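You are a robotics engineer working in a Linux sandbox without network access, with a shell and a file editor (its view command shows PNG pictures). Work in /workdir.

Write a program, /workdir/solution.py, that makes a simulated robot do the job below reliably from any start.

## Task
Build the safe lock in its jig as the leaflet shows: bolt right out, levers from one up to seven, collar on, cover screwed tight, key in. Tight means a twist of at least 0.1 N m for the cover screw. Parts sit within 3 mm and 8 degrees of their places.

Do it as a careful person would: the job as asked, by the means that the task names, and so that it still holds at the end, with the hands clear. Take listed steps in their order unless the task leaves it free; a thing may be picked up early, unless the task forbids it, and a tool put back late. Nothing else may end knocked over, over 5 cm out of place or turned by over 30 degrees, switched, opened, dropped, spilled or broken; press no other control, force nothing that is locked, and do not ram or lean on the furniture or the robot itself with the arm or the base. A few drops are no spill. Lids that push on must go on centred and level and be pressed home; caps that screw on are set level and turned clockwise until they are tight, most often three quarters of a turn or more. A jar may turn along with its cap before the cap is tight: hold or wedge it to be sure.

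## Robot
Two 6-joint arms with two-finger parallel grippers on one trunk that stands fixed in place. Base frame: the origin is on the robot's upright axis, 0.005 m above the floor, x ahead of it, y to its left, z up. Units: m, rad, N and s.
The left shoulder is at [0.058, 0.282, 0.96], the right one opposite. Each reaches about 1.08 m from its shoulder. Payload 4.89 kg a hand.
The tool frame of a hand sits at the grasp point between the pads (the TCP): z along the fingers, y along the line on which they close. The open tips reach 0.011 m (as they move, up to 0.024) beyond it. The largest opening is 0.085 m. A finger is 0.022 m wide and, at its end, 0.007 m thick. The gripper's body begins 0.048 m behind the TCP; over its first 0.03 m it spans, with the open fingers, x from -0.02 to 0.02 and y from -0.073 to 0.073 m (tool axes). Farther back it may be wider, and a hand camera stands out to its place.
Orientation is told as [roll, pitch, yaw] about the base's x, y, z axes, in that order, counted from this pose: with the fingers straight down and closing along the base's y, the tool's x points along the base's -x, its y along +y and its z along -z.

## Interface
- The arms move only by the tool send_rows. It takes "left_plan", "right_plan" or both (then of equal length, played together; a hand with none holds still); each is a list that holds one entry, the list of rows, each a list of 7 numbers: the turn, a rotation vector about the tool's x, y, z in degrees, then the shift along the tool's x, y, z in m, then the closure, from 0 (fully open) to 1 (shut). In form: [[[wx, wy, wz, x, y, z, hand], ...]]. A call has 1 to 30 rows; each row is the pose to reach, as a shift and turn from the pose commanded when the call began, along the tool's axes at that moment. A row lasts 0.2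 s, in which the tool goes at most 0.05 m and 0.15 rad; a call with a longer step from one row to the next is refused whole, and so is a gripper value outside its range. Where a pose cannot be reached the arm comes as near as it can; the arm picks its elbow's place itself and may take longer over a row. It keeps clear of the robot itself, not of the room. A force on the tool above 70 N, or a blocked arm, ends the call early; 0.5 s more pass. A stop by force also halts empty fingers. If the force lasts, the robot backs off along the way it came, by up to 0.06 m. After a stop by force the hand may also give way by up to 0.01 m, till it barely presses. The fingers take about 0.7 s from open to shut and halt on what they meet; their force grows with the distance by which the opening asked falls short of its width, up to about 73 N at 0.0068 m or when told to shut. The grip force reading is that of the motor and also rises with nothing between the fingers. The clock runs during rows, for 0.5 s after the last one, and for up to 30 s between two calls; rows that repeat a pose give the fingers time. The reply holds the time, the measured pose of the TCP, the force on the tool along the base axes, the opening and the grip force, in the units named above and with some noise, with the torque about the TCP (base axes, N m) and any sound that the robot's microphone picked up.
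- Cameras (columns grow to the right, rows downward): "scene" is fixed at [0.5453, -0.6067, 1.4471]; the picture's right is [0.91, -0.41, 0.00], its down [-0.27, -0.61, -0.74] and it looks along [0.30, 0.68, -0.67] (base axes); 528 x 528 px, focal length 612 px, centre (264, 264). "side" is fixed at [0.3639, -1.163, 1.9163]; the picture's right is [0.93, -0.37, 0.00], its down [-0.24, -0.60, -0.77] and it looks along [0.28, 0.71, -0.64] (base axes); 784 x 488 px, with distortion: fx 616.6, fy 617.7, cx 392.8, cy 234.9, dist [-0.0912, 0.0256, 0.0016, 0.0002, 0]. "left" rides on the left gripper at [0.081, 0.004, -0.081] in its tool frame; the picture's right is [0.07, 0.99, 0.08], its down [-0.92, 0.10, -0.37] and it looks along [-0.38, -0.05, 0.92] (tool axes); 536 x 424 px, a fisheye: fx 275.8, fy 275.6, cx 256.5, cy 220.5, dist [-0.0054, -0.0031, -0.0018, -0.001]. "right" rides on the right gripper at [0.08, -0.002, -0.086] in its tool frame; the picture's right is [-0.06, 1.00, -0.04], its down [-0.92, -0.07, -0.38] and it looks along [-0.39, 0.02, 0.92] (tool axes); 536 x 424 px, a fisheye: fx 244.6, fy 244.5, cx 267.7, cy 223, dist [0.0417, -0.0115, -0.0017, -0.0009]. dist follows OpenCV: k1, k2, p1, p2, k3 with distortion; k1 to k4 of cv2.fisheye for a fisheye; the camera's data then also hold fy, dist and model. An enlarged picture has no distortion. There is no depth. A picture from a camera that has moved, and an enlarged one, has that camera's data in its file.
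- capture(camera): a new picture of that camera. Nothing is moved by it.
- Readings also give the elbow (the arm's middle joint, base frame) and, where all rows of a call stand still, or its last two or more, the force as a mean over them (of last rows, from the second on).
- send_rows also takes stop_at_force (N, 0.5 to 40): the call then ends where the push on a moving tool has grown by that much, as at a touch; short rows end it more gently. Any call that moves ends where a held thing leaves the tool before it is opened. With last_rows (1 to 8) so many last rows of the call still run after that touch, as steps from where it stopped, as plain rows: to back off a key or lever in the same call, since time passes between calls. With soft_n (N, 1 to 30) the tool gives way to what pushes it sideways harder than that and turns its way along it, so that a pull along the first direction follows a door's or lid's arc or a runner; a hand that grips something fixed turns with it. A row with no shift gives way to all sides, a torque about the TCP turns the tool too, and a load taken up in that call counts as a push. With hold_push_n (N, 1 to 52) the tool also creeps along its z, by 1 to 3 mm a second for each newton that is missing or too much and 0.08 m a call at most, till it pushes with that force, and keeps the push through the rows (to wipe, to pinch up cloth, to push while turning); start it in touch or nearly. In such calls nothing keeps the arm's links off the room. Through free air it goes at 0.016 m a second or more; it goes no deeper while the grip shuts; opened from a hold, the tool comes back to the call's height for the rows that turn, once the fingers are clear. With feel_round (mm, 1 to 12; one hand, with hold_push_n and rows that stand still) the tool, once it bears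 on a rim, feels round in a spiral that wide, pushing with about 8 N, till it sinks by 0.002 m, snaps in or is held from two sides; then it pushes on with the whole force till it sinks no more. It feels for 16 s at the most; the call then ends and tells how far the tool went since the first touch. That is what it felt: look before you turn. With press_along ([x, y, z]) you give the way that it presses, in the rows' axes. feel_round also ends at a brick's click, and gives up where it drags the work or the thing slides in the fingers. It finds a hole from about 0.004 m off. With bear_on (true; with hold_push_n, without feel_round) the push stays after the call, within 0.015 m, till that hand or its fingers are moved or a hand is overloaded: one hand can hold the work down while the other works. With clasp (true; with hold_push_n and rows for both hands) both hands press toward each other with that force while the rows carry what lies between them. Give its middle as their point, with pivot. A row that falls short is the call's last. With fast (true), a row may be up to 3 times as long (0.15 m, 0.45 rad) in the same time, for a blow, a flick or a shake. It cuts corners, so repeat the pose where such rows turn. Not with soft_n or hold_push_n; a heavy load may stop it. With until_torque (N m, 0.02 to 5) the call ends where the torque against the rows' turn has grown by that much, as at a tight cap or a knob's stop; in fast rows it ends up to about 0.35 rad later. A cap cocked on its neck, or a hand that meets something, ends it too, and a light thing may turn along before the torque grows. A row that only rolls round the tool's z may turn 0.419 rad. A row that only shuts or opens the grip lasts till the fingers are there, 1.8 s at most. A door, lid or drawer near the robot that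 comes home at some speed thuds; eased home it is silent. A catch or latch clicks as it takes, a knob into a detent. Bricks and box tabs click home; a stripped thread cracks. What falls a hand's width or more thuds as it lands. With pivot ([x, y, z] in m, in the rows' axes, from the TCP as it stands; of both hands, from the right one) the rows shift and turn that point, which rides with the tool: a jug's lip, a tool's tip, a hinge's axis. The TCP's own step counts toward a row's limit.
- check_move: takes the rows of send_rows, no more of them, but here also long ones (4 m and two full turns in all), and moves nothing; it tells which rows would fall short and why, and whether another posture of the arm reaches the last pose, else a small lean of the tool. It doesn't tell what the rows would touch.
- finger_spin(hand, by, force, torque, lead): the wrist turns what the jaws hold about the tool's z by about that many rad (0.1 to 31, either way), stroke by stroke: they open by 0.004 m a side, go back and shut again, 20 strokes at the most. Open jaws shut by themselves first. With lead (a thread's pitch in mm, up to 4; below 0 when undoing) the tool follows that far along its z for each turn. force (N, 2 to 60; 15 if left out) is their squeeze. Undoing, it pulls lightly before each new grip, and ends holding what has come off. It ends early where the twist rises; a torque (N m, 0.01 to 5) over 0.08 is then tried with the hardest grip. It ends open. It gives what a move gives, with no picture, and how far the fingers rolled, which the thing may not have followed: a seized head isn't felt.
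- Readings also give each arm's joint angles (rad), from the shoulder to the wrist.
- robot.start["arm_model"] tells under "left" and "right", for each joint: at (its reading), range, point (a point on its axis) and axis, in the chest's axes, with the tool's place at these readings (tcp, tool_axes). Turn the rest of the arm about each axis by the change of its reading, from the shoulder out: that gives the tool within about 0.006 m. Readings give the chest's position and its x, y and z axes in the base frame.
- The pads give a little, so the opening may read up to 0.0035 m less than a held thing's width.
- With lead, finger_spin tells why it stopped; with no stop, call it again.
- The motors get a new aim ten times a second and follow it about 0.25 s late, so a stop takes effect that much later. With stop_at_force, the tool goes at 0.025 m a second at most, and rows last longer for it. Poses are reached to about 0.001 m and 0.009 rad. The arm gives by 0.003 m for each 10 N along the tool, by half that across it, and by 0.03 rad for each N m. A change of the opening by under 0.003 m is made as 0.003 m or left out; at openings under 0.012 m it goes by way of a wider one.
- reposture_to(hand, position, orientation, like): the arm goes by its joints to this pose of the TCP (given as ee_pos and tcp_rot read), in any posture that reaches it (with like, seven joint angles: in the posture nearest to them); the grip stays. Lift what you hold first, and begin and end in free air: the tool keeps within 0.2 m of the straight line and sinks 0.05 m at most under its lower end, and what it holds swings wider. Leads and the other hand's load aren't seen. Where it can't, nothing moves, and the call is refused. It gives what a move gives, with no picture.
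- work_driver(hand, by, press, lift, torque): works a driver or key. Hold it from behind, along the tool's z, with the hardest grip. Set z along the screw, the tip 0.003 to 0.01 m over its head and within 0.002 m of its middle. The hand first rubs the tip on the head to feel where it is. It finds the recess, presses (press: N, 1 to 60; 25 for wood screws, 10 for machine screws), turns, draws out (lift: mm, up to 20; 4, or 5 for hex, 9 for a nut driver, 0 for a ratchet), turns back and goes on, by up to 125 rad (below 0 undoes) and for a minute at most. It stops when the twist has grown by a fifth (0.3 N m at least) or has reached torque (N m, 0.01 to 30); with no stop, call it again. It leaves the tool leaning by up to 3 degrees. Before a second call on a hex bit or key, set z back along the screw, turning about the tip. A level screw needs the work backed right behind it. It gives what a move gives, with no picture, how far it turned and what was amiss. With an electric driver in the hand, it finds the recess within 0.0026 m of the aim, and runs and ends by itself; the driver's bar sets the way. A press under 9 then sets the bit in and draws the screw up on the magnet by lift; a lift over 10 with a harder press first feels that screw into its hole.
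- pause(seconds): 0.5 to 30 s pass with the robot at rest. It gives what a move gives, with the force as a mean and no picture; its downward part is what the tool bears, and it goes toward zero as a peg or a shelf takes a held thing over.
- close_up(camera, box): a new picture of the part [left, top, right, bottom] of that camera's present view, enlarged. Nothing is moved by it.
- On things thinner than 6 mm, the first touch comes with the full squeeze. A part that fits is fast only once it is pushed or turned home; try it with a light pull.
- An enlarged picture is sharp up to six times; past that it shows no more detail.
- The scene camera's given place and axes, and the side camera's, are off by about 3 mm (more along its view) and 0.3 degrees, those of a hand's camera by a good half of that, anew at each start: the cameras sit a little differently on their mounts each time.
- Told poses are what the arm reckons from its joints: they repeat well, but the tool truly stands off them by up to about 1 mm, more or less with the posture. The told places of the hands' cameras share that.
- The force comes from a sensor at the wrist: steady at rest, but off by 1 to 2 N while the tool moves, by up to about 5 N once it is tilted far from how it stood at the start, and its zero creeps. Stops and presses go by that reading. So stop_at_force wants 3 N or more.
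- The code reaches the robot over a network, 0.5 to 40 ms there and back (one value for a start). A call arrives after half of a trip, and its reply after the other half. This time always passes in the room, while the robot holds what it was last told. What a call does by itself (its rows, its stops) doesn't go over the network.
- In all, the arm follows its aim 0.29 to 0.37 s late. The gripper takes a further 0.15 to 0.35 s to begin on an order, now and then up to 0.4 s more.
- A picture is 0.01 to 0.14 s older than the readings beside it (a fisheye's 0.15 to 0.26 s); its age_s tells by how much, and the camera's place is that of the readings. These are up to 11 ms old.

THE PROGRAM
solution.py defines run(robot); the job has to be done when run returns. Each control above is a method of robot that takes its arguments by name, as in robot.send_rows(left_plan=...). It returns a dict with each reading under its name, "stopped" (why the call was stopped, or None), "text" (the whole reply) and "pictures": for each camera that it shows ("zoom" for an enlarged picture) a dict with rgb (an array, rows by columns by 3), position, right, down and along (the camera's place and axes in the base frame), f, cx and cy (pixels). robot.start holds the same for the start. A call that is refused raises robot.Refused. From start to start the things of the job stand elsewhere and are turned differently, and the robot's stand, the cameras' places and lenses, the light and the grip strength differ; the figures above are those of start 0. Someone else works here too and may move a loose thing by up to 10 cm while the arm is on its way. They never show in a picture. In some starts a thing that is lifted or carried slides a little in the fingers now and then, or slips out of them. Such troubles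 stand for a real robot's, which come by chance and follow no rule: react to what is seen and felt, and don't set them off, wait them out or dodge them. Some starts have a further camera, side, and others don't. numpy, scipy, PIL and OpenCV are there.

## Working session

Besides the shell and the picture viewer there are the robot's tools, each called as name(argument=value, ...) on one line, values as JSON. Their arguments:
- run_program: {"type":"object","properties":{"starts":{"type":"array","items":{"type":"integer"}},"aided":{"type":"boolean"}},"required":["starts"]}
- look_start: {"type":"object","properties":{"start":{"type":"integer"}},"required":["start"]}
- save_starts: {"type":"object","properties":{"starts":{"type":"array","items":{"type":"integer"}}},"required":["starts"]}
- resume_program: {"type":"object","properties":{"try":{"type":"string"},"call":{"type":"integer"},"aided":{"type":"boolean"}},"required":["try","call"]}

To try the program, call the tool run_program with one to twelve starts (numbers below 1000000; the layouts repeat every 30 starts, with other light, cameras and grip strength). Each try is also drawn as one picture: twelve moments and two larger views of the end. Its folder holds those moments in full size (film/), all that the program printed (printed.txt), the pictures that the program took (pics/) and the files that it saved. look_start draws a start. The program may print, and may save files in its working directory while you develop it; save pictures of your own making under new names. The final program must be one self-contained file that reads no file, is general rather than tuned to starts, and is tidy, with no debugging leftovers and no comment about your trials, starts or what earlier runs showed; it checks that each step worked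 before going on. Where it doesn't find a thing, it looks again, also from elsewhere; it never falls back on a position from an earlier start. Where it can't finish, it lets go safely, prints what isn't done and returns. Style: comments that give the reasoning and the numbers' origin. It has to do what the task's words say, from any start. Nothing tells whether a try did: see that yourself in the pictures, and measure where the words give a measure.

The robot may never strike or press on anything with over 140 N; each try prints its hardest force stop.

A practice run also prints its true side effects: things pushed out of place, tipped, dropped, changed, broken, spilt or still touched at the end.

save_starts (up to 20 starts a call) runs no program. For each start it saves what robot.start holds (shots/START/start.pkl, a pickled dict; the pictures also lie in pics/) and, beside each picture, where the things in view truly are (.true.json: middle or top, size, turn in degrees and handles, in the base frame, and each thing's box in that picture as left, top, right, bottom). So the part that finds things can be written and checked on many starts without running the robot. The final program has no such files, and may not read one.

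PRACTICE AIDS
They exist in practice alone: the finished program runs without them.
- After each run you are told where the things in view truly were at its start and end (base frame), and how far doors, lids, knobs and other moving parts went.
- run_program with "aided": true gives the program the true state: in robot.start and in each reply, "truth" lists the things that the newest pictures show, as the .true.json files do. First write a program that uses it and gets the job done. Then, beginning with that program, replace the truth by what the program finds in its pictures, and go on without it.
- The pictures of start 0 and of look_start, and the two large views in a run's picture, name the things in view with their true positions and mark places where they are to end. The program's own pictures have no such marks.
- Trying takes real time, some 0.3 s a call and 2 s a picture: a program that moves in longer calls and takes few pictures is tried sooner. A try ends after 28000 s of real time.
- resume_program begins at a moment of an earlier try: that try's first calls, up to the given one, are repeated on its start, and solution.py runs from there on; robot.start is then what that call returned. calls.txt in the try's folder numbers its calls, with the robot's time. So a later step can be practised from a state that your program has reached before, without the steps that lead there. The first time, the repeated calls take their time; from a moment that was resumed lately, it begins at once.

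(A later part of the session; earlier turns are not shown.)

```bash
cd /workdir && ls && wc -l src/*.py
```

```text
D0.pkl
D1.pkl
__pycache__
a1.py
a2.py
a3.py
a4.py
build.sh
c0.py
calls.py
cases
cc.py
d1.py
d2.py
d3.py
d4.py
dev.py
drv.py
e1.py
ed.py
ev.py
fits.py
k1.py
k2.py
k3.py
l1.py
lg.sh
m1.py
m2.py
m3.py
m4.py
m5.py
m6.py
m7.py
meas.py
mont.py
o1.py
o2.py
old
p0.pkl
p1.pkl
pg.py
pics
replay.py
resume.py
rp.py
runs
s1.py
seats.py
shots
sl.sh
solution.py
src
st.py
start0
stress.sh
sup.py
sv.py
t1.py
t2.py
t3.py
truth.py
v
    91 src/a_geom.py
   126 src/b_model.py
   160 src/c_parts.py
   177 src/d_view.py
   191 src/e_arm.py
   147 src/f_find.py
   332 src/g_job.py
   238 src/h_finder.py
   538 src/i_fitter.py
    70 src/k_screws.py
    44 src/m_run.py
    34 src/x1.py
    22 src/x2.py
     8 src/x3.py
    46 src/x_base.py
    43 src/x_drop.py
    28 src/x_drv.py
    28 src/x_drv2.py
    33 src/x_drv3.py
    27 src/x_flat.py
    91 src/z_dev.py
  2474 total
```

```bash
cd /workdir && cat src/a_geom.py src/b_model.py src/c_parts.py
```

```text
import contextlib
import copy
import functools
import itertools
import operator

import cv2
import numpy as np
from scipy.optimize import least_squares, linear_sum_assignment
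from scipy.spatial.transform import Rotation

MM = 0.001
DEG = np.pi / 180
inv = np.linalg.inv
norm = np.linalg.norm
first_of = operator.itemgetter(0)


class Trouble(Exception):
    """A step cannot be finished."""


class Slipped(Exception):
    """A part has left the fingers."""


# ---------------------------------------------------------------- poses (4 x 4 matrices)

def shift(x=0.0, y=0.0, z=0.0):
    pose = np.eye(4)
    pose[:3, 3] = x, y, z
    return pose


def turn(x=0.0, y=0.0, z=0.0):
    """The turn by a rotation vector."""
    pose = np.eye(4)
    pose[:3, :3] = cv2.Rodrigues(np.array([x, y, z], float))[0]
    return pose


def nudge(six):
    """The pose made of a shift (first three numbers) and a rotation vector."""
    return shift(*six[:3]) @ turn(*six[3:6])


def apply(pose, points):
    return np.asarray(points, float) @ pose[:3, :3].T + pose[:3, 3]


def place_of(pose):
    return pose[:3, 3]


def rotvec_of(pose):
    return Rotation.from_matrix(pose[:3, :3]).as_rotvec()


def yaw_of(pose):
    return np.arctan2(pose[1, 0], pose[0, 0])


def tilt_of(pose):
    return np.arccos(np.clip(pose[2, 2], -1, 1))


def raised(pose, height):
    return shift(z=height) @ pose


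def apart(a, b):
    """Distance and angle between two poses."""
    return norm(place_of(a) - place_of(b)), norm(rotvec_of(inv(a) @ b))


def direction(vector):
    return vector / max(norm(vector), 1e-9)


def axes_of(y, z):
    """The turn whose y axis is y, and whose z axis is as near to z as it can be."""
    pose = np.eye(4)
    x = direction(np.cross(y, z))
    pose[:3, :3] = np.column_stack([x, direction(y), np.cross(x, direction(y))])
    return pose


def wrap(angle):
    return (angle + np.pi) % (2 * np.pi) - np.pi


# ---------------------------------------------------------------- shapes

def circle(x, y, diameter):
    angles = np.linspace(0, 2 * np.pi, 32, endpoint=False)
    return np.c_[x + diameter / 2 * np.cos(angles), y + diameter / 2 * np.sin(angles)]


def oblong(x0, x1, y0, y1, radius=0.0):
    """A rectangle, anticlockwise, with corners rounded by radius."""
    if not radius:
        return np.array([(x1, y1), (x0, y1), (x0, y0), (x1, y0)], float)
    centres = oblong(x0 + radius, x1 - radius, y0 + radius, y1 - radius)
    return np.array([centre + radius * np.array([np.cos(a), np.sin(a)])
                     for k, centre in enumerate(centres)
                     for a in (k + np.linspace(0, 1, 5)) * np.pi / 2])


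class Shape:
    """A thing as convex prisms, and points on the edges that a camera can see of it.

    It is described in mm, and kept in m and multiplied by this start's scale.
    """

    def __init__(self, scale=1.0, spacing=1.5, exactness=0.12):
        self.unit = scale * MM
        self.spacing = spacing
        self.exactness = exactness * MM
        self.solids = []
        self.points = np.zeros((0, 3))
        self.tangents = np.zeros((0, 3))
        # The two faces beside each point of a round wall: it is an edge only where it is the
        # outline, i.e. where one face is seen and the other not. Zero for a sharp edge.
        self.faces = np.zeros((0, 2, 3))
        # The side from which each point counts, and that of the lines drawn next. Zero for any side.
        self.sides = np.zeros((0, 3))
        self.side = (0, 0, 0)

    def line(self, corners, faces=None, frame=np.eye(3)):
        corners = np.asarray(corners, float) @ frame.T
        steps = np.diff(corners, axis=0)
        lengths = norm(steps, axis=1)
        ends = np.cumsum(lengths)
        count = max(2, int(round(ends[-1] / self.spacing)))
        along = (np.arange(count) + 0.5) * ends[-1] / count
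        piece = np.searchsorted(ends, along)
        tangents = steps[piece] / lengths[piece, None]
        points = corners[piece + 1] - tangents * (ends[piece] - along)[:, None]
        faces = np.zeros((2, 3)) if faces is None else faces @ frame.T
        self.points = np.r_[self.points, points * self.unit]
        self.tangents = np.r_[self.tangents, tangents]
        self.faces = np.r_[self.faces, np.tile(faces, (count, 1, 1))]
        self.sides = np.r_[self.sides, np.tile(self.side, (count, 1))]
        return self

    def loop(self, outline, z, frame=np.eye(3)):
        closed = np.r_[outline, outline[:1]]
        return self.line(np.c_[closed, np.full(len(closed), z)], frame=frame)

    def prism(self, outline, z0, z1, edges="top side foot", frame=np.eye(3)):
        outline = np.asarray(outline, float)
        steps = np.roll(outline, -1, axis=0) - outline
        normals = np.c_[steps[:, 1], -steps[:, 0], np.zeros(len(steps))]
        normals /= norm(normals, axis=1)[:, None]
        offsets = np.r_[np.sum(normals[:, :2] * outline, axis=1), z1, -z0]
        self.solids.append((np.r_[normals, [(0, 0, 1), (0, 0, -1)]] @ frame.T, offsets * self.unit))
        if "top" in edges:
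            self.loop(outline, z1, frame)
        if "foot" in edges:
            self.loop(outline, z0, frame)
        if "side" in edges:
            for k, (x, y) in enumerate(outline):
                faces = normals[[k - 1, k]]
                self.line([(x, y, z0), (x, y, z1)], faces if faces[0] @ faces[1] > 0.8 else None, frame)
        return self

    def cone(self, z0, outline0, z1, outline1):
        """A smooth piece that joins two round outlines of like shape."""
        starts, ends = (np.c_[outline, np.full(len(outline), z)] for outline, z in ((outline0, z0), (outline1, z1)))
        normals = np.cross(np.roll(starts, -1, axis=0) - starts, ends - starts)
        normals /= norm(normals, axis=1)[:, None]
        offsets = np.r_[np.sum(normals * starts, axis=1), z1, -z0]
        self.solids.append((np.r_[normals, [(0, 0, 1), (0, 0, -1)]], offsets * self.unit))
        for k, corners in enumerate(zip(starts, ends)):
            self.line(corners, normals[[k - 1, k]])
        return self

    def loaded_with(self, pile):
        """This shape with a loose pile of (shape, pose) pairs on it. Of these, only the top one shows clear edges."""
        whole = copy.copy(self)
        for shape, pose in pile:
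            whole.solids = whole.solids + [(normals @ pose[:3, :3].T, offsets - normals @ place_of(inv(pose)))
                                           for normals, offsets in shape.solids]
            whole.points, whole.tangents = np.r_[self.points, apply(pose, shape.points)], np.r_[self.tangents, shape.tangents]
            whole.faces, whole.sides = np.r_[self.faces, shape.faces], np.r_[self.sides, shape.sides]
            whole.exactness = 0.35 * MM
        return whole

    @property
    def radius(self):
        return norm(self.points - self.points.mean(axis=0), axis=1).max()

    def hides(self, points, eye, margin):
        """Which points have the shape, grown by margin, between them and the eye."""
        hidden = np.zeros(len(points), bool)
        for normals, offsets in self.solids:
            rate = (eye - points) @ normals.T
            rate[np.abs(rate) < 1e-12] = 1e-12
            crossing = (offsets + margin - points @ normals.T) / rate
            enters = np.where(rate < 0, crossing, 0).max(axis=1, initial=0)
            leaves = np.where(rate > 0, crossing, 1).min(axis=1, initial=1)
            hidden |= enters < leaves
        return hidden

    def distance(self, points):
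        """About how far each point is outside the shape (below 0: inside)."""
        return np.min([(points @ normals.T - offsets).max(axis=1) for normals, offsets in self.solids], axis=0)

    def edges_from(self, eye):
        """The edge points, and their tangents, that the shape shows to an eye."""
        facing = np.einsum("nij,nj->ni", self.faces, eye - self.points)
        shown = np.sum(self.sides * (eye - self.points), axis=1) >= 0
        chosen = np.flatnonzero(shown & (facing[:, 0] * facing[:, 1] <= 0))
        chosen = chosen[~self.hides(self.points[chosen], eye, -0.05 * MM)]
        return self.points[chosen], self.tangents[chosen]


# ---------------------------------------------------------------- the kit
# Sizes are in mm, measured in close-ups, for a case 120 mm long. The whole kit is some percent
# larger or smaller at each start, which the survey of the jig measures. The case's frame lies
# midway between its screw bosses at the height of the rim; the bolt shoots along its +x.

BENCH_Z = -40.9
PLATE_Z = -28.9
FLOOR_Z = -25.1
POST = (-34.6, 7.25)
POST_TOP = 5.9
DOWEL = (48.15, -29.35)
SCREW_HOLES = ((-48.15, -29.35), (48.15, 29.35))
KEYHOLE = (0.0, -19.8)
DOTS = [(20.22 * k, -70.75) for k in range(-3, 4)]  # the jig's legend: marks 1 to 7
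TAIL = 2.4  # thickness of the bolt's tail
LEVER = 2.35
LEVER_SIDE = 12.38
COLLAR = 4.2
COVER = 2.7
ESCUTCHEON = 14.1
SCREW = 17.4
HEAD = 4.1
TRAY = 8.1
RAIL = 17.8
BLOCK = 25.0
SOCKETS = ((-47.8, 2.6), (-4.8, 0.0), (38.9, 0.0))  # in the block, for the key and the screws
# The screwdriver's cross-sections: distance from the tip, height and width.
DRIVER = ((0, 1.2, 1.2), (3.4, 5.9, 5.9), (15.8, 5.9, 5.9), (42, 23, 23), (44.7, 27.4, 27.6),
          (53.3, 24.4, 25.7), (62.5, 30.2, 33.1), (84.4, 31.7, 34.7), (91.2, 19.5, 21.3))

ABOVE, BELOW, ANY_SIDE = (0, 0, 1), (0, 0, -1), (0, 0, 0)
ACROSS_X = np.array([[0, 0, 1], [1, 0, 0], [0, 1, 0]], float)  # an outline in (y, z), drawn out along x
ACROSS_Y = np.array([[0, 1, 0], [0, 0, 1], [1, 0, 0]], float)  # an outline in (z, x), drawn out along y


def jig_shape(scale):
    shape = Shape(scale, 1.8).prism(oblong(-91.5, 101, -82.2, 62, 2), BENCH_Z, PLATE_Z - 1, "top")
    for x, y in DOTS:
        shape.loop(circle(x, y, 15.2), PLATE_Z)
    shape.prism(oblong(-60, 60, -40.9, 39.85), PLATE_Z, FLOOR_Z, "")
    for wall in ((-60, 60, -40.9, -37.5), (-60, 60, 36.6, 39.85), (-60, -56.65, -37.5, 36.6),
                 (56.65, 60, -37.5, -6.95), (56.65, 60, 21.65, 36.6)):
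        shape.prism(oblong(*wall), PLATE_Z, -0.6, "top")  # the rim's bevel puts its edges lower
    for x, y in SCREW_HOLES:
        shape.prism(circle(x, y, 12.65), FLOOR_Z, 0, "top").loop(circle(x, y, 5.45), 0)
    shape.prism(circle(*DOWEL, 11.5), FLOOR_Z, 0, "")
    for x, y in (POST, DOWEL):
        shape.prism(circle(x, y, 5.3), FLOOR_Z, 3.5, "").loop(circle(x, y, 3.15), POST_TOP - 0.1)
    return shape


def tray_shape():
    """Its frame lies under the collar's peg. Seven rails carry the levers."""
    shape = Shape(spacing=2.0).prism(oblong(-135, 55, -203, 35), 0, TRAY, "")
    for x, y in list(itertools.product((0, -99.5), -55.7 * np.arange(4)))[1:]:
        shape.prism(oblong(x - 26, x + 26, y - 7.5, y + 7.5), TRAY, RAIL, "top")
    return shape.prism(circle(0, 0, 9), TRAY, RAIL, "top")


def block_shape(scale):
    return Shape(scale, 2.5).prism(oblong(-71.8, 71.8, -26, 26), 0, BLOCK)


def bolt_shape(scale):
    """Its frame lies at the far end of its slot, where the post stands when the bolt is right out."""
    shape = Shape(scale).prism(oblong(-13.6, 112, -13.5, 13.5, 2), 0, TAIL, "")
    shape.prism(oblong(69.9, 114.2, -13.35, 13.35), 0, 18.7)
    shape.prism(oblong(48.3, 51.7, -1.7, 1.7), TAIL, 23.6, "top side")
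    for z, shape.side in ((TAIL, ANY_SIDE), (0, BELOW)):
        shape.spacing = 1.5
        shape.line([(70, 13.5, z), (-13.6, 13.5, z), (-13.6, -13.5, z), (70, -13.5, z)])
        shape.spacing = 0.8
        shape.loop(oblong(-3.4, 16.8, -3.4, 3.4, 3.39), z)
    return shape


def lever_shape(scale, belly=None):
    """Its frame lies in its pivot hole. The belly, which the key lifts, differs from lever to lever."""
    outline = oblong(-9.75, 59.5, -LEVER_SIDE, LEVER_SIDE, 2.8)
    shape = Shape(scale, 1.2).prism(outline, 0, LEVER, "")
    rim = np.r_[[(50, -LEVER_SIDE)], np.roll(outline, 5, axis=0), [(17, -LEVER_SIDE)]]
    if belly is not None:
        low = -LEVER_SIDE - belly
        bulge = np.array([(17.5, -LEVER_SIDE), (25, low), (43.5, low), (49, -LEVER_SIDE)])
        shape.prism(bulge, 0, LEVER, "")
        rim = np.r_[rim, bulge]
    for z, shape.side in ((LEVER, ABOVE), (0, BELOW)):
        shape.line(np.c_[rim, np.full(len(rim), z)]).loop(circle(0, 0, 6.85), z)
        for x in (6.2, 23.05):  # the borders of the coloured mark
            shape.line([(x, -LEVER_SIDE, z), (x, LEVER_SIDE, z)])
        for mouth, end in ((39.6, 33.15), (46.65, 53.1)):  # the gate's two pockets
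            shape.line([(mouth, 4.45, z), (end, 4.45, z), (end, -4.45, z), (mouth, -4.45, z)])
    return shape


def collar_shape(scale):
    return Shape(scale, 0.5).prism(circle(0, 0, 15.4), 0, COLLAR).loop(circle(0, 0, 6.57), COLLAR)


def cover_shape(scale):
    outline = oblong(-60, 60, -40.8, 39.85, 2.5)
    shape = Shape(scale, 1.8).prism(outline, 0, COVER - 0.3, "")
    shape.prism(oblong(-10.35, 10.35, -38.8, 16.9, 4), COVER, ESCUTCHEON - 0.6, "top foot")
    shape.spacing = 1.0
    shape.loop(np.r_[np.roll(circle(*KEYHOLE, 8), 4, axis=0)[:25], [(-2.8, -33.8), (2.8, -33.8)]], ESCUTCHEON - 0.3)
    for z, shape.side in ((COVER - 0.25, ABOVE), (0, BELOW)):
        shape.spacing = 1.8
        shape.loop(outline, z)
        shape.spacing = 1.0
        for x, y in (POST, DOWEL, *SCREW_HOLES):
            shape.loop(circle(x, y, 7.3), z)
    return shape


def screw_shape(scale):
    """Its frame lies at its tip."""
    shape = Shape(scale, 0.4).prism(circle(0, 0, 5.1), 0.6, SCREW - HEAD, "side foot")
    shape.prism(circle(0, 0, 10.3), SCREW - HEAD, SCREW - 1.25)
    return shape.prism(circle(0, 0, 8.37), SCREW - 1.25, SCREW, "top")


def key_shape(scale):
    """Its frame lies at its tip; the bit points along -y."""
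    shape = Shape(scale, 0.8, 0.2).prism(circle(0, 0, 6.75), 0.8, 62.5)
    shape.prism(oblong(-1.5, 1.5, -11, -3), 1.4, 20.5)
    shape.prism(circle(0, 73, 28.9), -1.9, 1.9, "top foot", ACROSS_X)
    for face in (-1.9, 1.9):
        shape.loop(circle(0, 76.2, 10.4), face, ACROSS_X)
    return shape


def driver_shape(scale):
    """The stubby screwdriver. Its frame lies at its tip; its handle is oval, and lies with x up or down."""
    tip, flutes, black, *handle = [(z, circle(0, 0, 1) * size) for z, *size in DRIVER]
    shape = Shape(scale, 0.8, 0.25).cone(*tip, *flutes).cone(*flutes, *black).loop(black[1], black[0])
    shape.prism(black[1], black[0], handle[0][0], "")  # the bright shank mirrors the room: its outline misleads
    shape.spacing = 1.5
    for front, rear in zip(handle, handle[1:]):
        shape.cone(*front, *rear)
    for z, outline in (handle[1], handle[2], handle[4]):  # its guard, and the borders of its dark band
        shape.loop(outline, z)
    return shape


@functools.lru_cache(maxsize=256)
def hand_shape(opening, margin=0.0):
    """The gripper in its tool frame, grown by margin (mm)."""
    inner, tip = opening / MM / 2, tip_depth(opening) / MM + margin
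    shape = Shape()
    for side in (-1, 1):
        shape.spacing = 3.0
        pad = sorted((side * (inner - 0.3 * margin), side * (inner + 7 + margin)))
        shape.prism(oblong(tip - 39, tip, -11 - margin, 11 + margin, 4), *pad, "top foot", ACROSS_Y)
        backing = sorted((side * (inner + 7), side * (inner + 13.5 + margin)))
        shape.prism(oblong(-7.5 - margin, 7.5 + margin, *backing), tip - 40, tip - 5.5, "top side")
        shape.spacing = 15.0
        links = np.array([(inner + 1, tip - 35), (6, -75), (70, -75), (inner + 30, tip - 43), (inner + 15, tip - 35)])
        shape.prism((links * (side, 1))[::side], -16 - 2 * margin, 16 + 2 * margin, "top foot", ACROSS_X)
    shape.prism(oblong(-20, 20, -30, 30), -80, -48, "").prism(oblong(-58, 40, -43, 43), -200, -76, "top foot")
    return shape.prism(oblong(60, 100, -22, 22), -120, -100, "top")  # the camera, behind its lens
```

```bash
cd /workdir && cat src/d_view.py src/e_arm.py src/f_find.py
```

```text
# ---------------------------------------------------------------- pictures

GAMMA = 2.2


class View:
    """A picture with its camera. `hiders` are the (shape, pose) pairs that block its sight."""

    def __init__(self, picture, mount_error=np.eye(4), hiders=()):
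        self.lens = picture
        self.told = shift(*picture["position"])
        axes = np.column_stack([picture["right"], picture["down"], picture["along"]])
        self.told[:3, :3] = Rotation.from_matrix(axes).as_matrix()
        self.pose = self.told @ mount_error
        self.hiders = list(hiders)
        self.memo = {}  # results of search(), which like things share
        self.image = cv2.GaussianBlur(np.asarray(picture["rgb"], np.float32), (0, 0), 0.7)
        self.size = np.array(self.image.shape[1::-1])
        self.explained = np.zeros(self.image.shape[:2], np.uint8)  # where known things have their edges
        # Most of a picture is plain, so the median step between pixels measures its grain.
        self.grain = max(0.7, float(np.median(norm(self.image[::3, 2:] - self.image[::3, :-2], axis=2))) / 2)

    def through_lens(self, points):
        """Pixels of points given in the camera's frame (the lens models of OpenCV)."""
        lens = self.lens
        x, y, z = points[..., 0], points[..., 1], points[..., 2]
        if lens.get("model") == "fisheye":
            r = np.hypot(x, y) + 1e-12
            angle = np.minimum(np.arctan2(r, z), 1.5)
            gain = angle * np.polyval([*lens["dist"][::-1], 1], angle ** 2) / r
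            u, v = x * gain, y * gain
        else:
            u, v = x / np.maximum(z, 1e-4), y / np.maximum(z, 1e-4)
            if lens.get("model") == "radial":
                k1, k2, p1, p2, k3 = lens["dist"]
                r2 = np.minimum(u * u + v * v, 1.5)
                gain = np.polyval([k3, k2, k1, 1], r2)
                u, v = (u * gain + 2 * p1 * u * v + p2 * (r2 + 2 * u * u),
                        v * gain + 2 * p2 * u * v + p1 * (r2 + 2 * v * v))
        return np.stack([lens["f"] * u + lens["cx"], lens.get("fy", lens["f"]) * v + lens["cy"]], axis=-1)

    def pixels(self, points):
        return self.through_lens(apply(inv(self.pose), points))

    def frames(self, pixels, border=3):
        inside = np.all((pixels >= border) & (pixels <= self.size - 1 - border), axis=-1)
        if self.lens.get("model") == "fisheye":  # its picture is a disc as wide as the frame
            inside &= norm(pixels - (self.lens["cx"], self.lens["cy"]), axis=-1) < 0.98 * self.lens["f"]
        return inside

    def shows(self, points, hiders=()):
        """Which points are in the picture and not behind something known."""
        seen = self.frames(self.pixels(points))
        for shape, pose in [*self.hiders, *hiders]:
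            back = inv(pose)
            seen[seen] = ~shape.hides(apply(back, points[seen]), apply(back, place_of(self.pose)), 0.0)
        return seen

    def colours(self, pixels):
        pixels = np.asarray(pixels, np.float32)
        table = pixels.reshape(len(pixels), -1, 2)
        return cv2.remap(self.image, table, None, cv2.INTER_CUBIC,
                         borderMode=cv2.BORDER_REPLICATE).reshape(*pixels.shape[:-1], 3)

    def edges_of(self, shape, pose, hiders=()):
        """A shape's edges in this picture: its points, their pixels and the edges' normals there."""
        points, tangents = shape.edges_from(apply(inv(pose), place_of(self.pose)))
        seen = self.shows(apply(pose, points), hiders)
        points, tangents = points[seen], tangents[seen]
        pixels = self.pixels(apply(pose, points))
        along = self.pixels(apply(pose, points + 1e-4 * tangents)) - pixels
        along /= norm(along, axis=1)[:, None] + 1e-12
        return points, pixels, along[:, ::-1] * (1, -1)

    def count_edges(self, shape, pose):
        """How many edge points a shape would show if nothing else hid it."""
        return len(shape.edges_from(place_of(inv(pose) @ self.pose))[0])

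    def misses(self, shape, pose):
        """True if most of a shape is behind the fingers or outside the picture."""
        return len(self.edges_of(shape, pose)[0]) < 0.3 * self.count_edges(shape, pose)

    def explain(self, scene):
        """Mark the edges of known (shape, pose) pairs, so that they are not taken for those of another thing."""
        self.memo.clear()
        for shape, pose in scene:
            _, pixels, normals = self.edges_of(shape, pose, [(s, raised(p, -MM)) for s, p in scene if p is not pose])
            reach = 1.3 * MM * self.lens["f"] / apart(pose, self.pose)[0]
            for pixel, along in zip(pixels, reach * normals[:, ::-1] * (1, -1)):
                cv2.line(self.explained, *np.rint([pixel - along, pixel + along]).astype(int), 1, int(1.5 * reach) + 1)

    def is_unexplained(self, pixels):
        cells = np.clip(np.rint(pixels).astype(int), 0, self.size - 1)
        return self.explained[cells[..., 1], cells[..., 0]] == 0

    def evidence_for(self, shape, pose, hiders, flush=False):
        """The share of a shape's edges that are there in the picture.

        Edges that are hidden count half as much against it as missing ones. So do those that
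        something known explains, unless the shape lies flush on that.
        """
        _, pixels, normals = self.edges_of(shape, pose, hiders)
        telling = self.is_unexplained(pixels) | flush
        if telling.sum() < 8:
            return 0.0
        offsets, weights = self.steps_across(pixels[telling], normals[telling], 2)
        met = np.minimum(1, 1.5 * (weights * (abs(offsets) < 1.1)).max(axis=1))
        return 2 * met.sum() / (len(met) + self.count_edges(shape, pose))

    def steps_across(self, pixels, normals, reach):
        """The four strongest colour steps along each normal: their offsets (px) and weights (0 to 1)."""
        offsets = np.arange(-reach - 1.5, reach + 2, 0.5)
        sideways = normals[:, ::-1] * (1, -1)
        lines = pixels[:, None] + offsets[:, None] * normals[:, None]
        profile = np.mean([self.colours(lines + k * sideways[:, None]) for k in (-2, -1, 0, 1, 2)], axis=0)
        here = norm(profile[:, 4:-1] - profile[:, 1:-4], axis=2) / 1.5 / self.grain
        # A lens blurs light, not pixel values: only with the gamma undone does an edge lie where it is steepest.
        light = (np.maximum(profile, 0) / 255) ** GAMMA
        slope = norm(light[:, 3:] - light[:, :-3], axis=2)
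        before, middle, after = slope[:, :-2], slope[:, 1:-1], slope[:, 2:]
        peak = (middle > before) & (middle >= after) & (here > 1.8)
        summit = 0.25 * (after - before) / np.maximum(2 * middle - before - after, 1e-9)
        where = offsets[1:-4] + 0.75 + np.where(peak, summit, 0)
        weight = np.where(peak, here ** 2 / (here ** 2 + 3.0 ** 2), 0)
        # Sharpening leaves a faint echo on both sides of a strong edge.
        weight *= here > 0.3 * cv2.dilate(here, np.ones((1, 13), np.uint8))
        best = np.argsort(-weight, axis=1)[:, :4]
        return np.take_along_axis(where, best, 1), np.take_along_axis(weight, best, 1)


def adjust(shape, views, pose_of, spread, reach, hiders=()):
    """Least-squares fit of a shape's edges to those in the pictures.

    pose_of(x) gives the shape's pose for the unknowns x, which are expected within `spread` of 0.
    Edges are looked for within `reach` (m), then ever nearer.
    Returns x and the share of the edge points that have an edge in the picture.
    """
    spread = np.asarray(spread, float)
    x = np.zeros(len(spread))
    support = 0.0
    for stage in (1.0, 0.5, 0.25, 0.0):
        slopes, offsets, weights, widths = [], [], [], []
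        pose = pose_of(x)
        for view in views:
            points, pixels, normals = view.edges_of(shape, pose, hiders)
            if len(points) < 8:
                continue
            per_metre = view.lens["f"] / norm(apply(pose, points.mean(axis=0)) - place_of(view.pose))
            width = max(0.6, shape.exactness * per_metre, 0.4 * stage * reach * per_metre)
            offset, weight = view.steps_across(pixels, normals, np.ceil(2.5 * width))
            columns = []
            for step in np.diag(spread * 1e-3):
                change = view.pixels(apply(pose_of(x + step), points)) - pixels
                columns.append(np.sum(change * normals, axis=1) * 1e3)
            slopes.append(np.transpose(columns))
            offsets.append(offset)
            weights.append(weight)
            widths.append(np.full(len(points), width))
        if not slopes:
            return x, 0.0
        slopes, offsets, weights, widths = map(np.concatenate, (slopes, offsets, weights, widths))
        rows = np.arange(len(slopes))
        step = np.zeros(len(x))
        for narrowing in (1.4, 1.4, 1.2, 1.0, 1.0, 0.8, 0.8) if stage else (1.0,) * 4:
            misses = offsets - (slopes @ step)[:, None]
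            belief = weights * np.exp(-0.5 * (misses / (narrowing * widths[:, None])) ** 2)
            choice = belief.argmax(axis=1)
            # Neighbouring points err alike, so that four of them count as one.
            trust = belief[rows, choice] / widths ** 2 / 4
            step = np.linalg.solve(slopes.T @ (slopes * trust[:, None]) + np.eye(len(x)),
                                   slopes.T @ (trust * offsets[rows, choice]) - x / spread)
        x = x + step * spread
        near = np.abs(offsets - (slopes @ step)[:, None]) < 1.7 * widths[:, None]
        support = float(np.mean(np.minimum(1, 1.5 * (weights * near).max(axis=1))))
    return x, support


# ---------------------------------------------------------------- the arms

DOWN = np.diag([-1.0, 1.0, -1.0, 1.0])  # the tool's axes at roll = pitch = yaw = 0
WIDEST = 0.085


def tip_depth(opening):
    """How far the fingertips lie beyond the TCP: they swing on 57 mm links, from 11 to 24 mm."""
    return np.sqrt(0.057 ** 2 - (opening / 2 - 0.0065) ** 2) - 0.0331


def tool_pose(place, yaw=0.0, lean=(0.0, 0.0)):
    """Fingers down, turned by yaw, then leant about the base's x and y."""
    return shift(*place) @ turn(*lean) @ turn(z=yaw) @ DOWN


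def lean_of(pose):
    axis = np.array([pose[1, 2], -pose[0, 2]])
    return axis * np.arccos(np.clip(-pose[2, 2], -1, 1)) / max(norm(axis), 1e-9)


class Arm:
    """One arm with its gripper and camera. Poses are those of the TCP in the base frame."""

    def __init__(self, robot, side):
        self.robot = robot
        self.side = side
        self.mount_error = np.eye(4)
        self.read(robot.start)
        self.aim = self.pose
        self.opening = self.width
        self.load = None  # the thing in the fingers
        self.case = None  # the case's pose as this arm reckons it
        self.lens = robot.start["pictures"][side]
        self.mount = inv(self.pose) @ View(self.lens).told

        model = robot.start["arm_model"][side]
        joints, pitch_axis = np.array(model["point"]), np.array(model["axis"][1])
        self.shoulder = joints[0] + robot.start["chest position"]
        self.span = sum(norm(np.cross(joints[b] - joints[a], pitch_axis)) for a, b in ((1, 3), (3, 4)))
        self.sideways = (joints[6] - joints[0]) @ pitch_axis
        self.wrist_link = norm(np.cross(joints[6] - joints[5], model["axis"][6]))
        self.hand_length = abs((model["tcp"] - joints[5]) @ model["axis"][6])
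        self.roll_limit = model["range"][6][1]

    def read(self, reply):
        self.reply = reply
        self.pose = shift(*reply[self.side + "_ee_pos"])
        self.pose[:3, :3] = Rotation.from_euler("xyz", reply[self.side + "_tcp_rot"]).as_matrix()
        self.pose = self.pose @ DOWN
        self.width = reply[self.side + "_gripper_width"]
        self.force = np.array(reply.get(self.side + "_mean force", reply[self.side + "_contact_force"]))
        self.torque = np.array(reply[self.side + "_torque"])

    def posture(self, pose):
        """For a pose: the reach left over (m), the last joint's roll, and the arm's heading."""
        wrist = place_of(pose) - self.hand_length * pose[:3, 2] - self.shoulder
        heading = np.arctan2(wrist[1], wrist[0]) - np.arcsin(np.clip(self.sideways / norm(wrist[:2]), -1, 1))
        pitch_axis = np.array([-np.sin(heading), np.cos(heading), 0])
        link = np.cross(pose[:3, 2], pitch_axis)
        link /= norm(link)
        spare = self.span - norm(np.cross(wrist - self.wrist_link * link, pitch_axis))
        return spare, np.arctan2(-pose[:3, 1] @ link, -pose[:3, 0] @ link), heading

    def reaches(self, pose, spare=0.008):
        """True if the elbow stays a little bent and the last joint off its stop."""
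        left, roll, _ = self.posture(pose)
        return left > spare and abs(roll) < self.roll_limit - 5 * spare

    def unwound_yaw(self, pose):
        """The pose's yaw, counted as the last joint has to go, which cannot pass its stop."""
        _, roll, heading = self.posture(pose)
        yaw = yaw_of(turn(*-lean_of(pose)) @ pose @ DOWN)
        return roll + heading + wrap(yaw - roll - heading)

    def line(self, start, end, step=0.04, angle=0.135):
        """Poses on the straight way, no farther apart than a row may go."""
        a, b = (np.r_[place_of(p), self.unwound_yaw(p), lean_of(p)] for p in (start, end))
        swing = abs(b[3] - a[3]) + norm(b[4:] - a[4:])
        count = max(1, int(np.ceil(max(norm(b[:3] - a[:3]) / step, swing / angle))))
        return [tool_pose(v[:3], v[3], v[4:]) for v in np.linspace(a, b, count + 1)[1:]]

    def follow(self, poses, rest=0, **options):
        """Send poses as rows, the last one `rest` more times. Returns why it stopped early, or None."""
        poses = list(poses) + [poses[-1]] * rest
        closure = float(np.clip(1 - self.opening / WIDEST, 0, 1))
        start = self.aim
        for first in range(0, len(poses), 30):
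            batch = poses[first:first + 30]
            steps = [inv(self.aim) @ pose for pose in batch]
            rows = [[*(rotvec_of(s) / DEG).tolist(), *place_of(s).tolist(), closure] for s in steps]
            self.read(self.robot.send_rows(**{self.side + "_plan": [rows]}, **options))
            stopped = self.reply["stopped"]
            if stopped:
                self.resume_from(self.aim, batch)
            else:
                self.aim = batch[-1]
            if self.load and ("left the tool" in (stopped or "") or self.is_empty()):
                raise Slipped
            if stopped:
                return stopped
        self.trim_aim(*apart(start, self.aim))
        return None

    def is_empty(self):
        """Empty fingers come within a millimetre of the opening asked."""
        return self.width < self.opening + 1.5 * MM

    def resume_from(self, start, poses):
        """After a stop the robot's aim lies on the rows' way, as far along as the tool got, or at the tool."""
        if "measured one" in self.reply["stopped"]:
            self.aim = self.pose
            return
        way = [start] + [p for a, b in zip((start, *poses), poses) for p in self.line(a, b, 0.1 * MM, 0.005)]
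        self.aim = min(way, key=lambda p: norm(((p - self.pose) * (0.1, 0.1, 0.1, 1))))
        self.trim_aim(0, 0)

    def trim_aim(self, travelled, turned):
        """Rows count from the robot's aim, which it does not tell, so it is tracked here.

        The tool lands up to half a millimetre off its aim, at random, and ignores very small
        steps. So the tracked aim only leans toward the measured pose, and only after real moves.
        """
        distance, angle = apart(self.aim, self.pose)
        if norm(self.force) > 6 or norm(self.torque) > 0.4:
            return  # the arm is giving way to a load
        if distance > 3 * MM or angle > 0.025:
            self.aim = self.pose
            return
        error = inv(self.aim) @ self.pose
        self.aim = self.aim @ nudge(np.r_[0.3 * (travelled > 0.035) * place_of(error),
                                          0.25 * (turned > 0.03) * rotvec_of(error)])

    def move(self, *poses, step=0.04, rest=0, **options):
        path = [p for start, end in zip((self.aim, *poses), poses) for p in self.line(start, end, step)]
        return self.follow(path, rest, **options)

    def arc(self, start, spot, angle, sink=0.0):
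        """Rows from a pose, clockwise about the vertical through a spot, sinking on the way."""
        return [shift(*spot) @ shift(z=-sink * t) @ turn(z=-angle * t) @ shift(*-spot) @ start
                for t in np.linspace(0, 1, int(abs(angle) / 0.135) + 2)]

    def align(self, pose, points, tolerance=0.45 * MM):
        """Go to a nearby pose so exactly that the given points of the tool frame are within tolerance."""
        wanted = apply(pose, points)
        for sign in (1, -1, 1.5, -1.5):
            miss = apply(self.pose, points) - wanted
            if norm(miss[:, :2], axis=1).max() < tolerance and abs(miss[:, 2]).max() < 2 * MM:
                return
            # A small detour makes the arm take up a correction that it would otherwise ignore.
            self.move(raised(pose, 2 * MM) @ nudge(sign * np.array([MM, MM, 0, 0, 0, 0.025])), pose, step=0.01, rest=1)

    def feel(self, pose, force=4.0, step=1.2 * MM):
        """Go slowly, and stop at a touch: short rows keep the push small until the stop takes effect."""
        return self.move(pose, step=step, stop_at_force=force)

    def touch_down(self, pose):
        """Feel down toward a pose, and end bearing lightly on what is met. True if something was."""
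        free = self.force[2]
        if not self.feel(pose):
            return False
        for _ in range(4):  # the stop has backed the hand off by a millimetre or two
            self.move(raised(self.aim, -0.9 * MM), rest=2)
            dbg('    touch z %.2f F %.1f' % (self.pose[2, 3] / MM, self.force[2] - free))
            if self.force[2] - free > 2.0:
                break
        return True

    def grip(self, opening):
        self.opening = opening
        return self.follow([self.aim], rest=2)

    def camera_at(self, pose):
        view = View(self.lens)
        view.pose = pose @ self.mount @ self.mount_error
        return view

    def look(self, points=None):
        """A picture from the hand; enlarged on the given points, if any."""
        if points is None:
            picture = self.robot.capture(camera=self.side)["pictures"][self.side]
        else:
            camera = self.camera_at(self.pose)
            pixels = np.clip(camera.pixels(points), 30, camera.size - 30)
            middle = (pixels.min(axis=0) + pixels.max(axis=0)) / 2
            half = np.maximum(pixels.max(axis=0) - middle, 28)  # a smaller box shows no more detail
            box = [int(v) for v in (*(middle - half), *(middle + half))]
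            picture = self.robot.close_up(camera=self.side, box=box)["pictures"]["zoom"]
        return View(picture, self.mount_error, [(hand_shape(self.width, 1.0), self.pose)])


# ---------------------------------------------------------------- finding things in pictures

def refine(shape, pose, view, spread, reach=2.5 * MM, hiders=(), axes=np.eye(4), more_views=()):
    """The best pose near the given one, and its support. spread: three shifts and three turns, in axes."""
    centre = axes.copy()
    centre[:3, 3] = apply(pose, shape.points.mean(axis=0))
    from_centre = inv(centre) @ pose
    x, support = adjust(shape, [view, *more_views], lambda x: centre @ nudge(x) @ from_centre, spread, reach, hiders)
    return centre @ nudge(x) @ from_centre, support


def best_fit(shape, guesses, view, spread, enough=2.0, **options):
    """Refine the guesses in turn, until one has enough support."""
    best = None, -1.0
    for guess in guesses:
        fit = refine(shape, guess, view, spread, **options)
        if fit[1] > best[1] + 0.02:  # between equal fits the earlier guess is the likelier
            best = fit
        if best[1] > enough:
            break
    return best


def spread_of(sideways, height, tilt, yaw):
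    """How far a pose may be off, from mm and degrees."""
    return np.array([sideways * MM, sideways * MM, height * MM, tilt * DEG, tilt * DEG, yaw * DEG])


def edge_directions(view, grid, height):
    """The picture seen from above on a level plane, as edge strength times exp(2i * edge direction)."""
    pixels = view.pixels(np.dstack([grid, np.full(grid.shape[:2], height)]))
    top_view = cv2.GaussianBlur(view.colours(pixels), (0, 0), 0.7)
    along_x, along_y = np.gradient(top_view, axis=(0, 1))
    slope = along_y - 1j * along_x
    faint = (1.2 * view.grain + 0.025 * top_view.mean(axis=2)) ** 2  # grain of the sensor and of the wood
    field = (slope ** 2).sum(axis=2) / ((abs(slope) ** 2).sum(axis=2) + 3 * faint)
    return field * view.frames(pixels) * view.is_unexplained(pixels)


def search(shape, lying, view, middle, half, yaws, count, cell):
    """Likely poses of a shape that lies as in `lying`, but shifted and turned anywhere in a square."""
    centre = apply(lying, shape.points.mean(axis=0))
    lying = shift(*-centre[:2]) @ lying
    points, tangents = shape.edges_from(apply(inv(lying), (0.001, 0.002, centre[2] + 2)))
    points, tangents = apply(lying, points), tangents @ lying[:3, :3].T
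    level = np.flatnonzero(abs(tangents[:, 2]) < 0.9)
    level = level[::len(level) // 160 + 1]
    points, directions = points[level], np.arctan2(tangents[level, 1], tangents[level, 0])

    # Edges at different heights are looked up in top views of their own, which undoes the parallax.
    size, rim = int(2 * half / cell), int(shape.radius / cell) + 2
    ticks = (np.arange(size + 2 * rim) - rim) * cell - half
    grid = np.dstack(np.meshgrid(middle[0] + ticks, middle[1] + ticks, indexing="ij"))
    layers = np.round(points[:, 2] / (3 * cell)).astype(int)
    agreement = view.memo.setdefault((*middle[:2], size, rim, cell), {})  # in percent, for 12 directions
    for layer in set(layers) - set(agreement):
        field = edge_directions(view, grid, 3 * cell * layer)
        agreement[layer] = [(100 * field * np.exp(-2j * np.pi * k / 12)).real.astype(np.int16) for k in range(12)]

    best, best_yaw = np.zeros((size, size), np.int16), np.zeros((size, size))
    for yaw in yaws:
        cells = np.round(apply(turn(z=yaw), points)[:, :2] / cell).astype(int) + rim
        bins = np.round((directions + yaw) * 12 / np.pi).astype(int) % 12
        score = np.zeros_like(best)
        for (i, j), layer, k in zip(cells.tolist(), layers.tolist(), bins.tolist()):
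            score += agreement[layer][k][i:i + size, j:j + size]
        best_yaw[score > best] = yaw
        best = np.maximum(best, score)

    found, gap = [], max(3, rim // 3)
    for _ in range(count):
        i, j = np.unravel_index(best.argmax(), best.shape)
        pose = shift(*grid[i + rim, j + rim]) @ turn(z=best_yaw[i, j]) @ lying
        found.append((best[i, j] / 100 / len(points), pose))
        best[max(0, i - gap):i + gap, max(0, j - gap):j + gap] = 0
    return found


class Overview:
    """A stretch of the bench as it looked at first. The same picture, taken again, shows where a lost part is."""

    HALF = 0.2

    def __init__(self, arm, spot, view):
        self.arm, self.spot, self.first = arm, spot, view
        ticks = np.arange(-1.1 * self.HALF, 1.1 * self.HALF, MM)
        self.grid = spot + np.stack(np.meshgrid(ticks, ticks, 0, indexing="ij"), axis=-1)[:, :, 0]
        self.changed = np.zeros(self.grid.shape[:2], bool)

    def compare(self, view):
        """Mark the millimetre cells with an edge that was not there before. Soft shadows make none."""
        edges = []
        for picture in (self.first, view):
            top_view = cv2.GaussianBlur(picture.colours(picture.pixels(self.grid)), (0, 0), 1.0)
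            edges.append(np.sqrt(np.square(np.gradient(top_view, axis=(0, 1))).sum(axis=(0, 3))))
        before, now = edges
        self.changed = now > 1.3 * cv2.dilate(before, np.ones((3, 3))) + 2.5 * np.median(before)
        self.changed[self.changed] = view.shows(self.grid[self.changed])

    def blots(self, accounted):
        """The sizes (mm2) and places of the changes that none of the (shape, pose) pairs accounts for."""
        odd = self.changed.copy()
        for shape, pose in accounted:
            odd[odd] = ~shape.hides(apply(inv(pose), self.grid[odd]), place_of(inv(pose) @ self.first.pose), 4 * MM)
        labels = cv2.connectedComponents(cv2.dilate(odd.astype(np.uint8), np.ones((9, 9))))[1][odd]
        return [(size, self.grid[odd][labels == k].mean(axis=0)) for k, size in enumerate(np.bincount(labels)) if size > 30]

    def share_changed(self, points):
        """The share of the points that are seen against changed cells, or None if the picture misses them."""
        eye = place_of(self.first.pose)
        shadows = eye + (points - eye) * ((self.spot - eye)[2] / (points - eye)[:, 2:])
        cells = np.rint((shadows - self.grid[0, 0])[:, :2] / MM).astype(int)
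        if cells.min() < 0 or cells.max() >= len(self.grid) or not self.first.shows(points).all():
            return None
        return self.changed[cells[:, 0], cells[:, 1]].mean()


class Mark:
    """A numbered mark whose middle lies at a pose: its digit's pattern and contrast, and its ground colour."""

    def __init__(self, view, pose, digit_height):
        across, up = np.meshgrid(np.linspace(-0.52, 0.52, 16), np.linspace(-0.62, 0.62, 20))
        patch = view.colours(view.pixels(apply(pose, np.dstack([across, up, 0 * up]) * digit_height)))
        ground = np.median(np.r_[patch[:, 0], patch[:, -1]], axis=0)
        pattern = cv2.GaussianBlur(norm(patch - ground, axis=2), (0, 0), 0.8).ravel()
        self.pattern, self.contrast = direction(pattern - pattern.mean()), pattern.std()
        self.ground = np.log(np.maximum(ground, 0) + 20)

    def tint_mismatch(self, other):
        tint = self.ground - other.ground
        return norm(tint - 0.8 * tint.mean())

    def mismatch(self, other):
        """About 0 for the same digit on the same colour. Colour counts little, as paints and exposures differ."""
        return 1 - self.pattern @ other.pattern + 0.15 * self.tint_mismatch(other)


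def measure_belly(view, pose, scale):
    """How far a lever's belly stands out (mm): where the brass ends, going outwards."""
    bellies = np.arange(-1, 7.5, 0.1)
    x, y = np.meshgrid(np.linspace(27, 42, 20), -LEVER_SIDE - bellies)
    profile = view.colours(view.pixels(apply(pose, np.dstack([x, y, 0 * x + LEVER]) * scale * MM))).mean(axis=1)
    slope = norm(np.gradient(profile, axis=0), axis=1)
    peaks = np.flatnonzero((slope >= np.roll(slope, 1)) & (slope >= np.roll(slope, -1)) & (slope >= 0.5 * slope.max()))
    return float(np.clip(bellies[peaks[0]], 0.2, 7))
```

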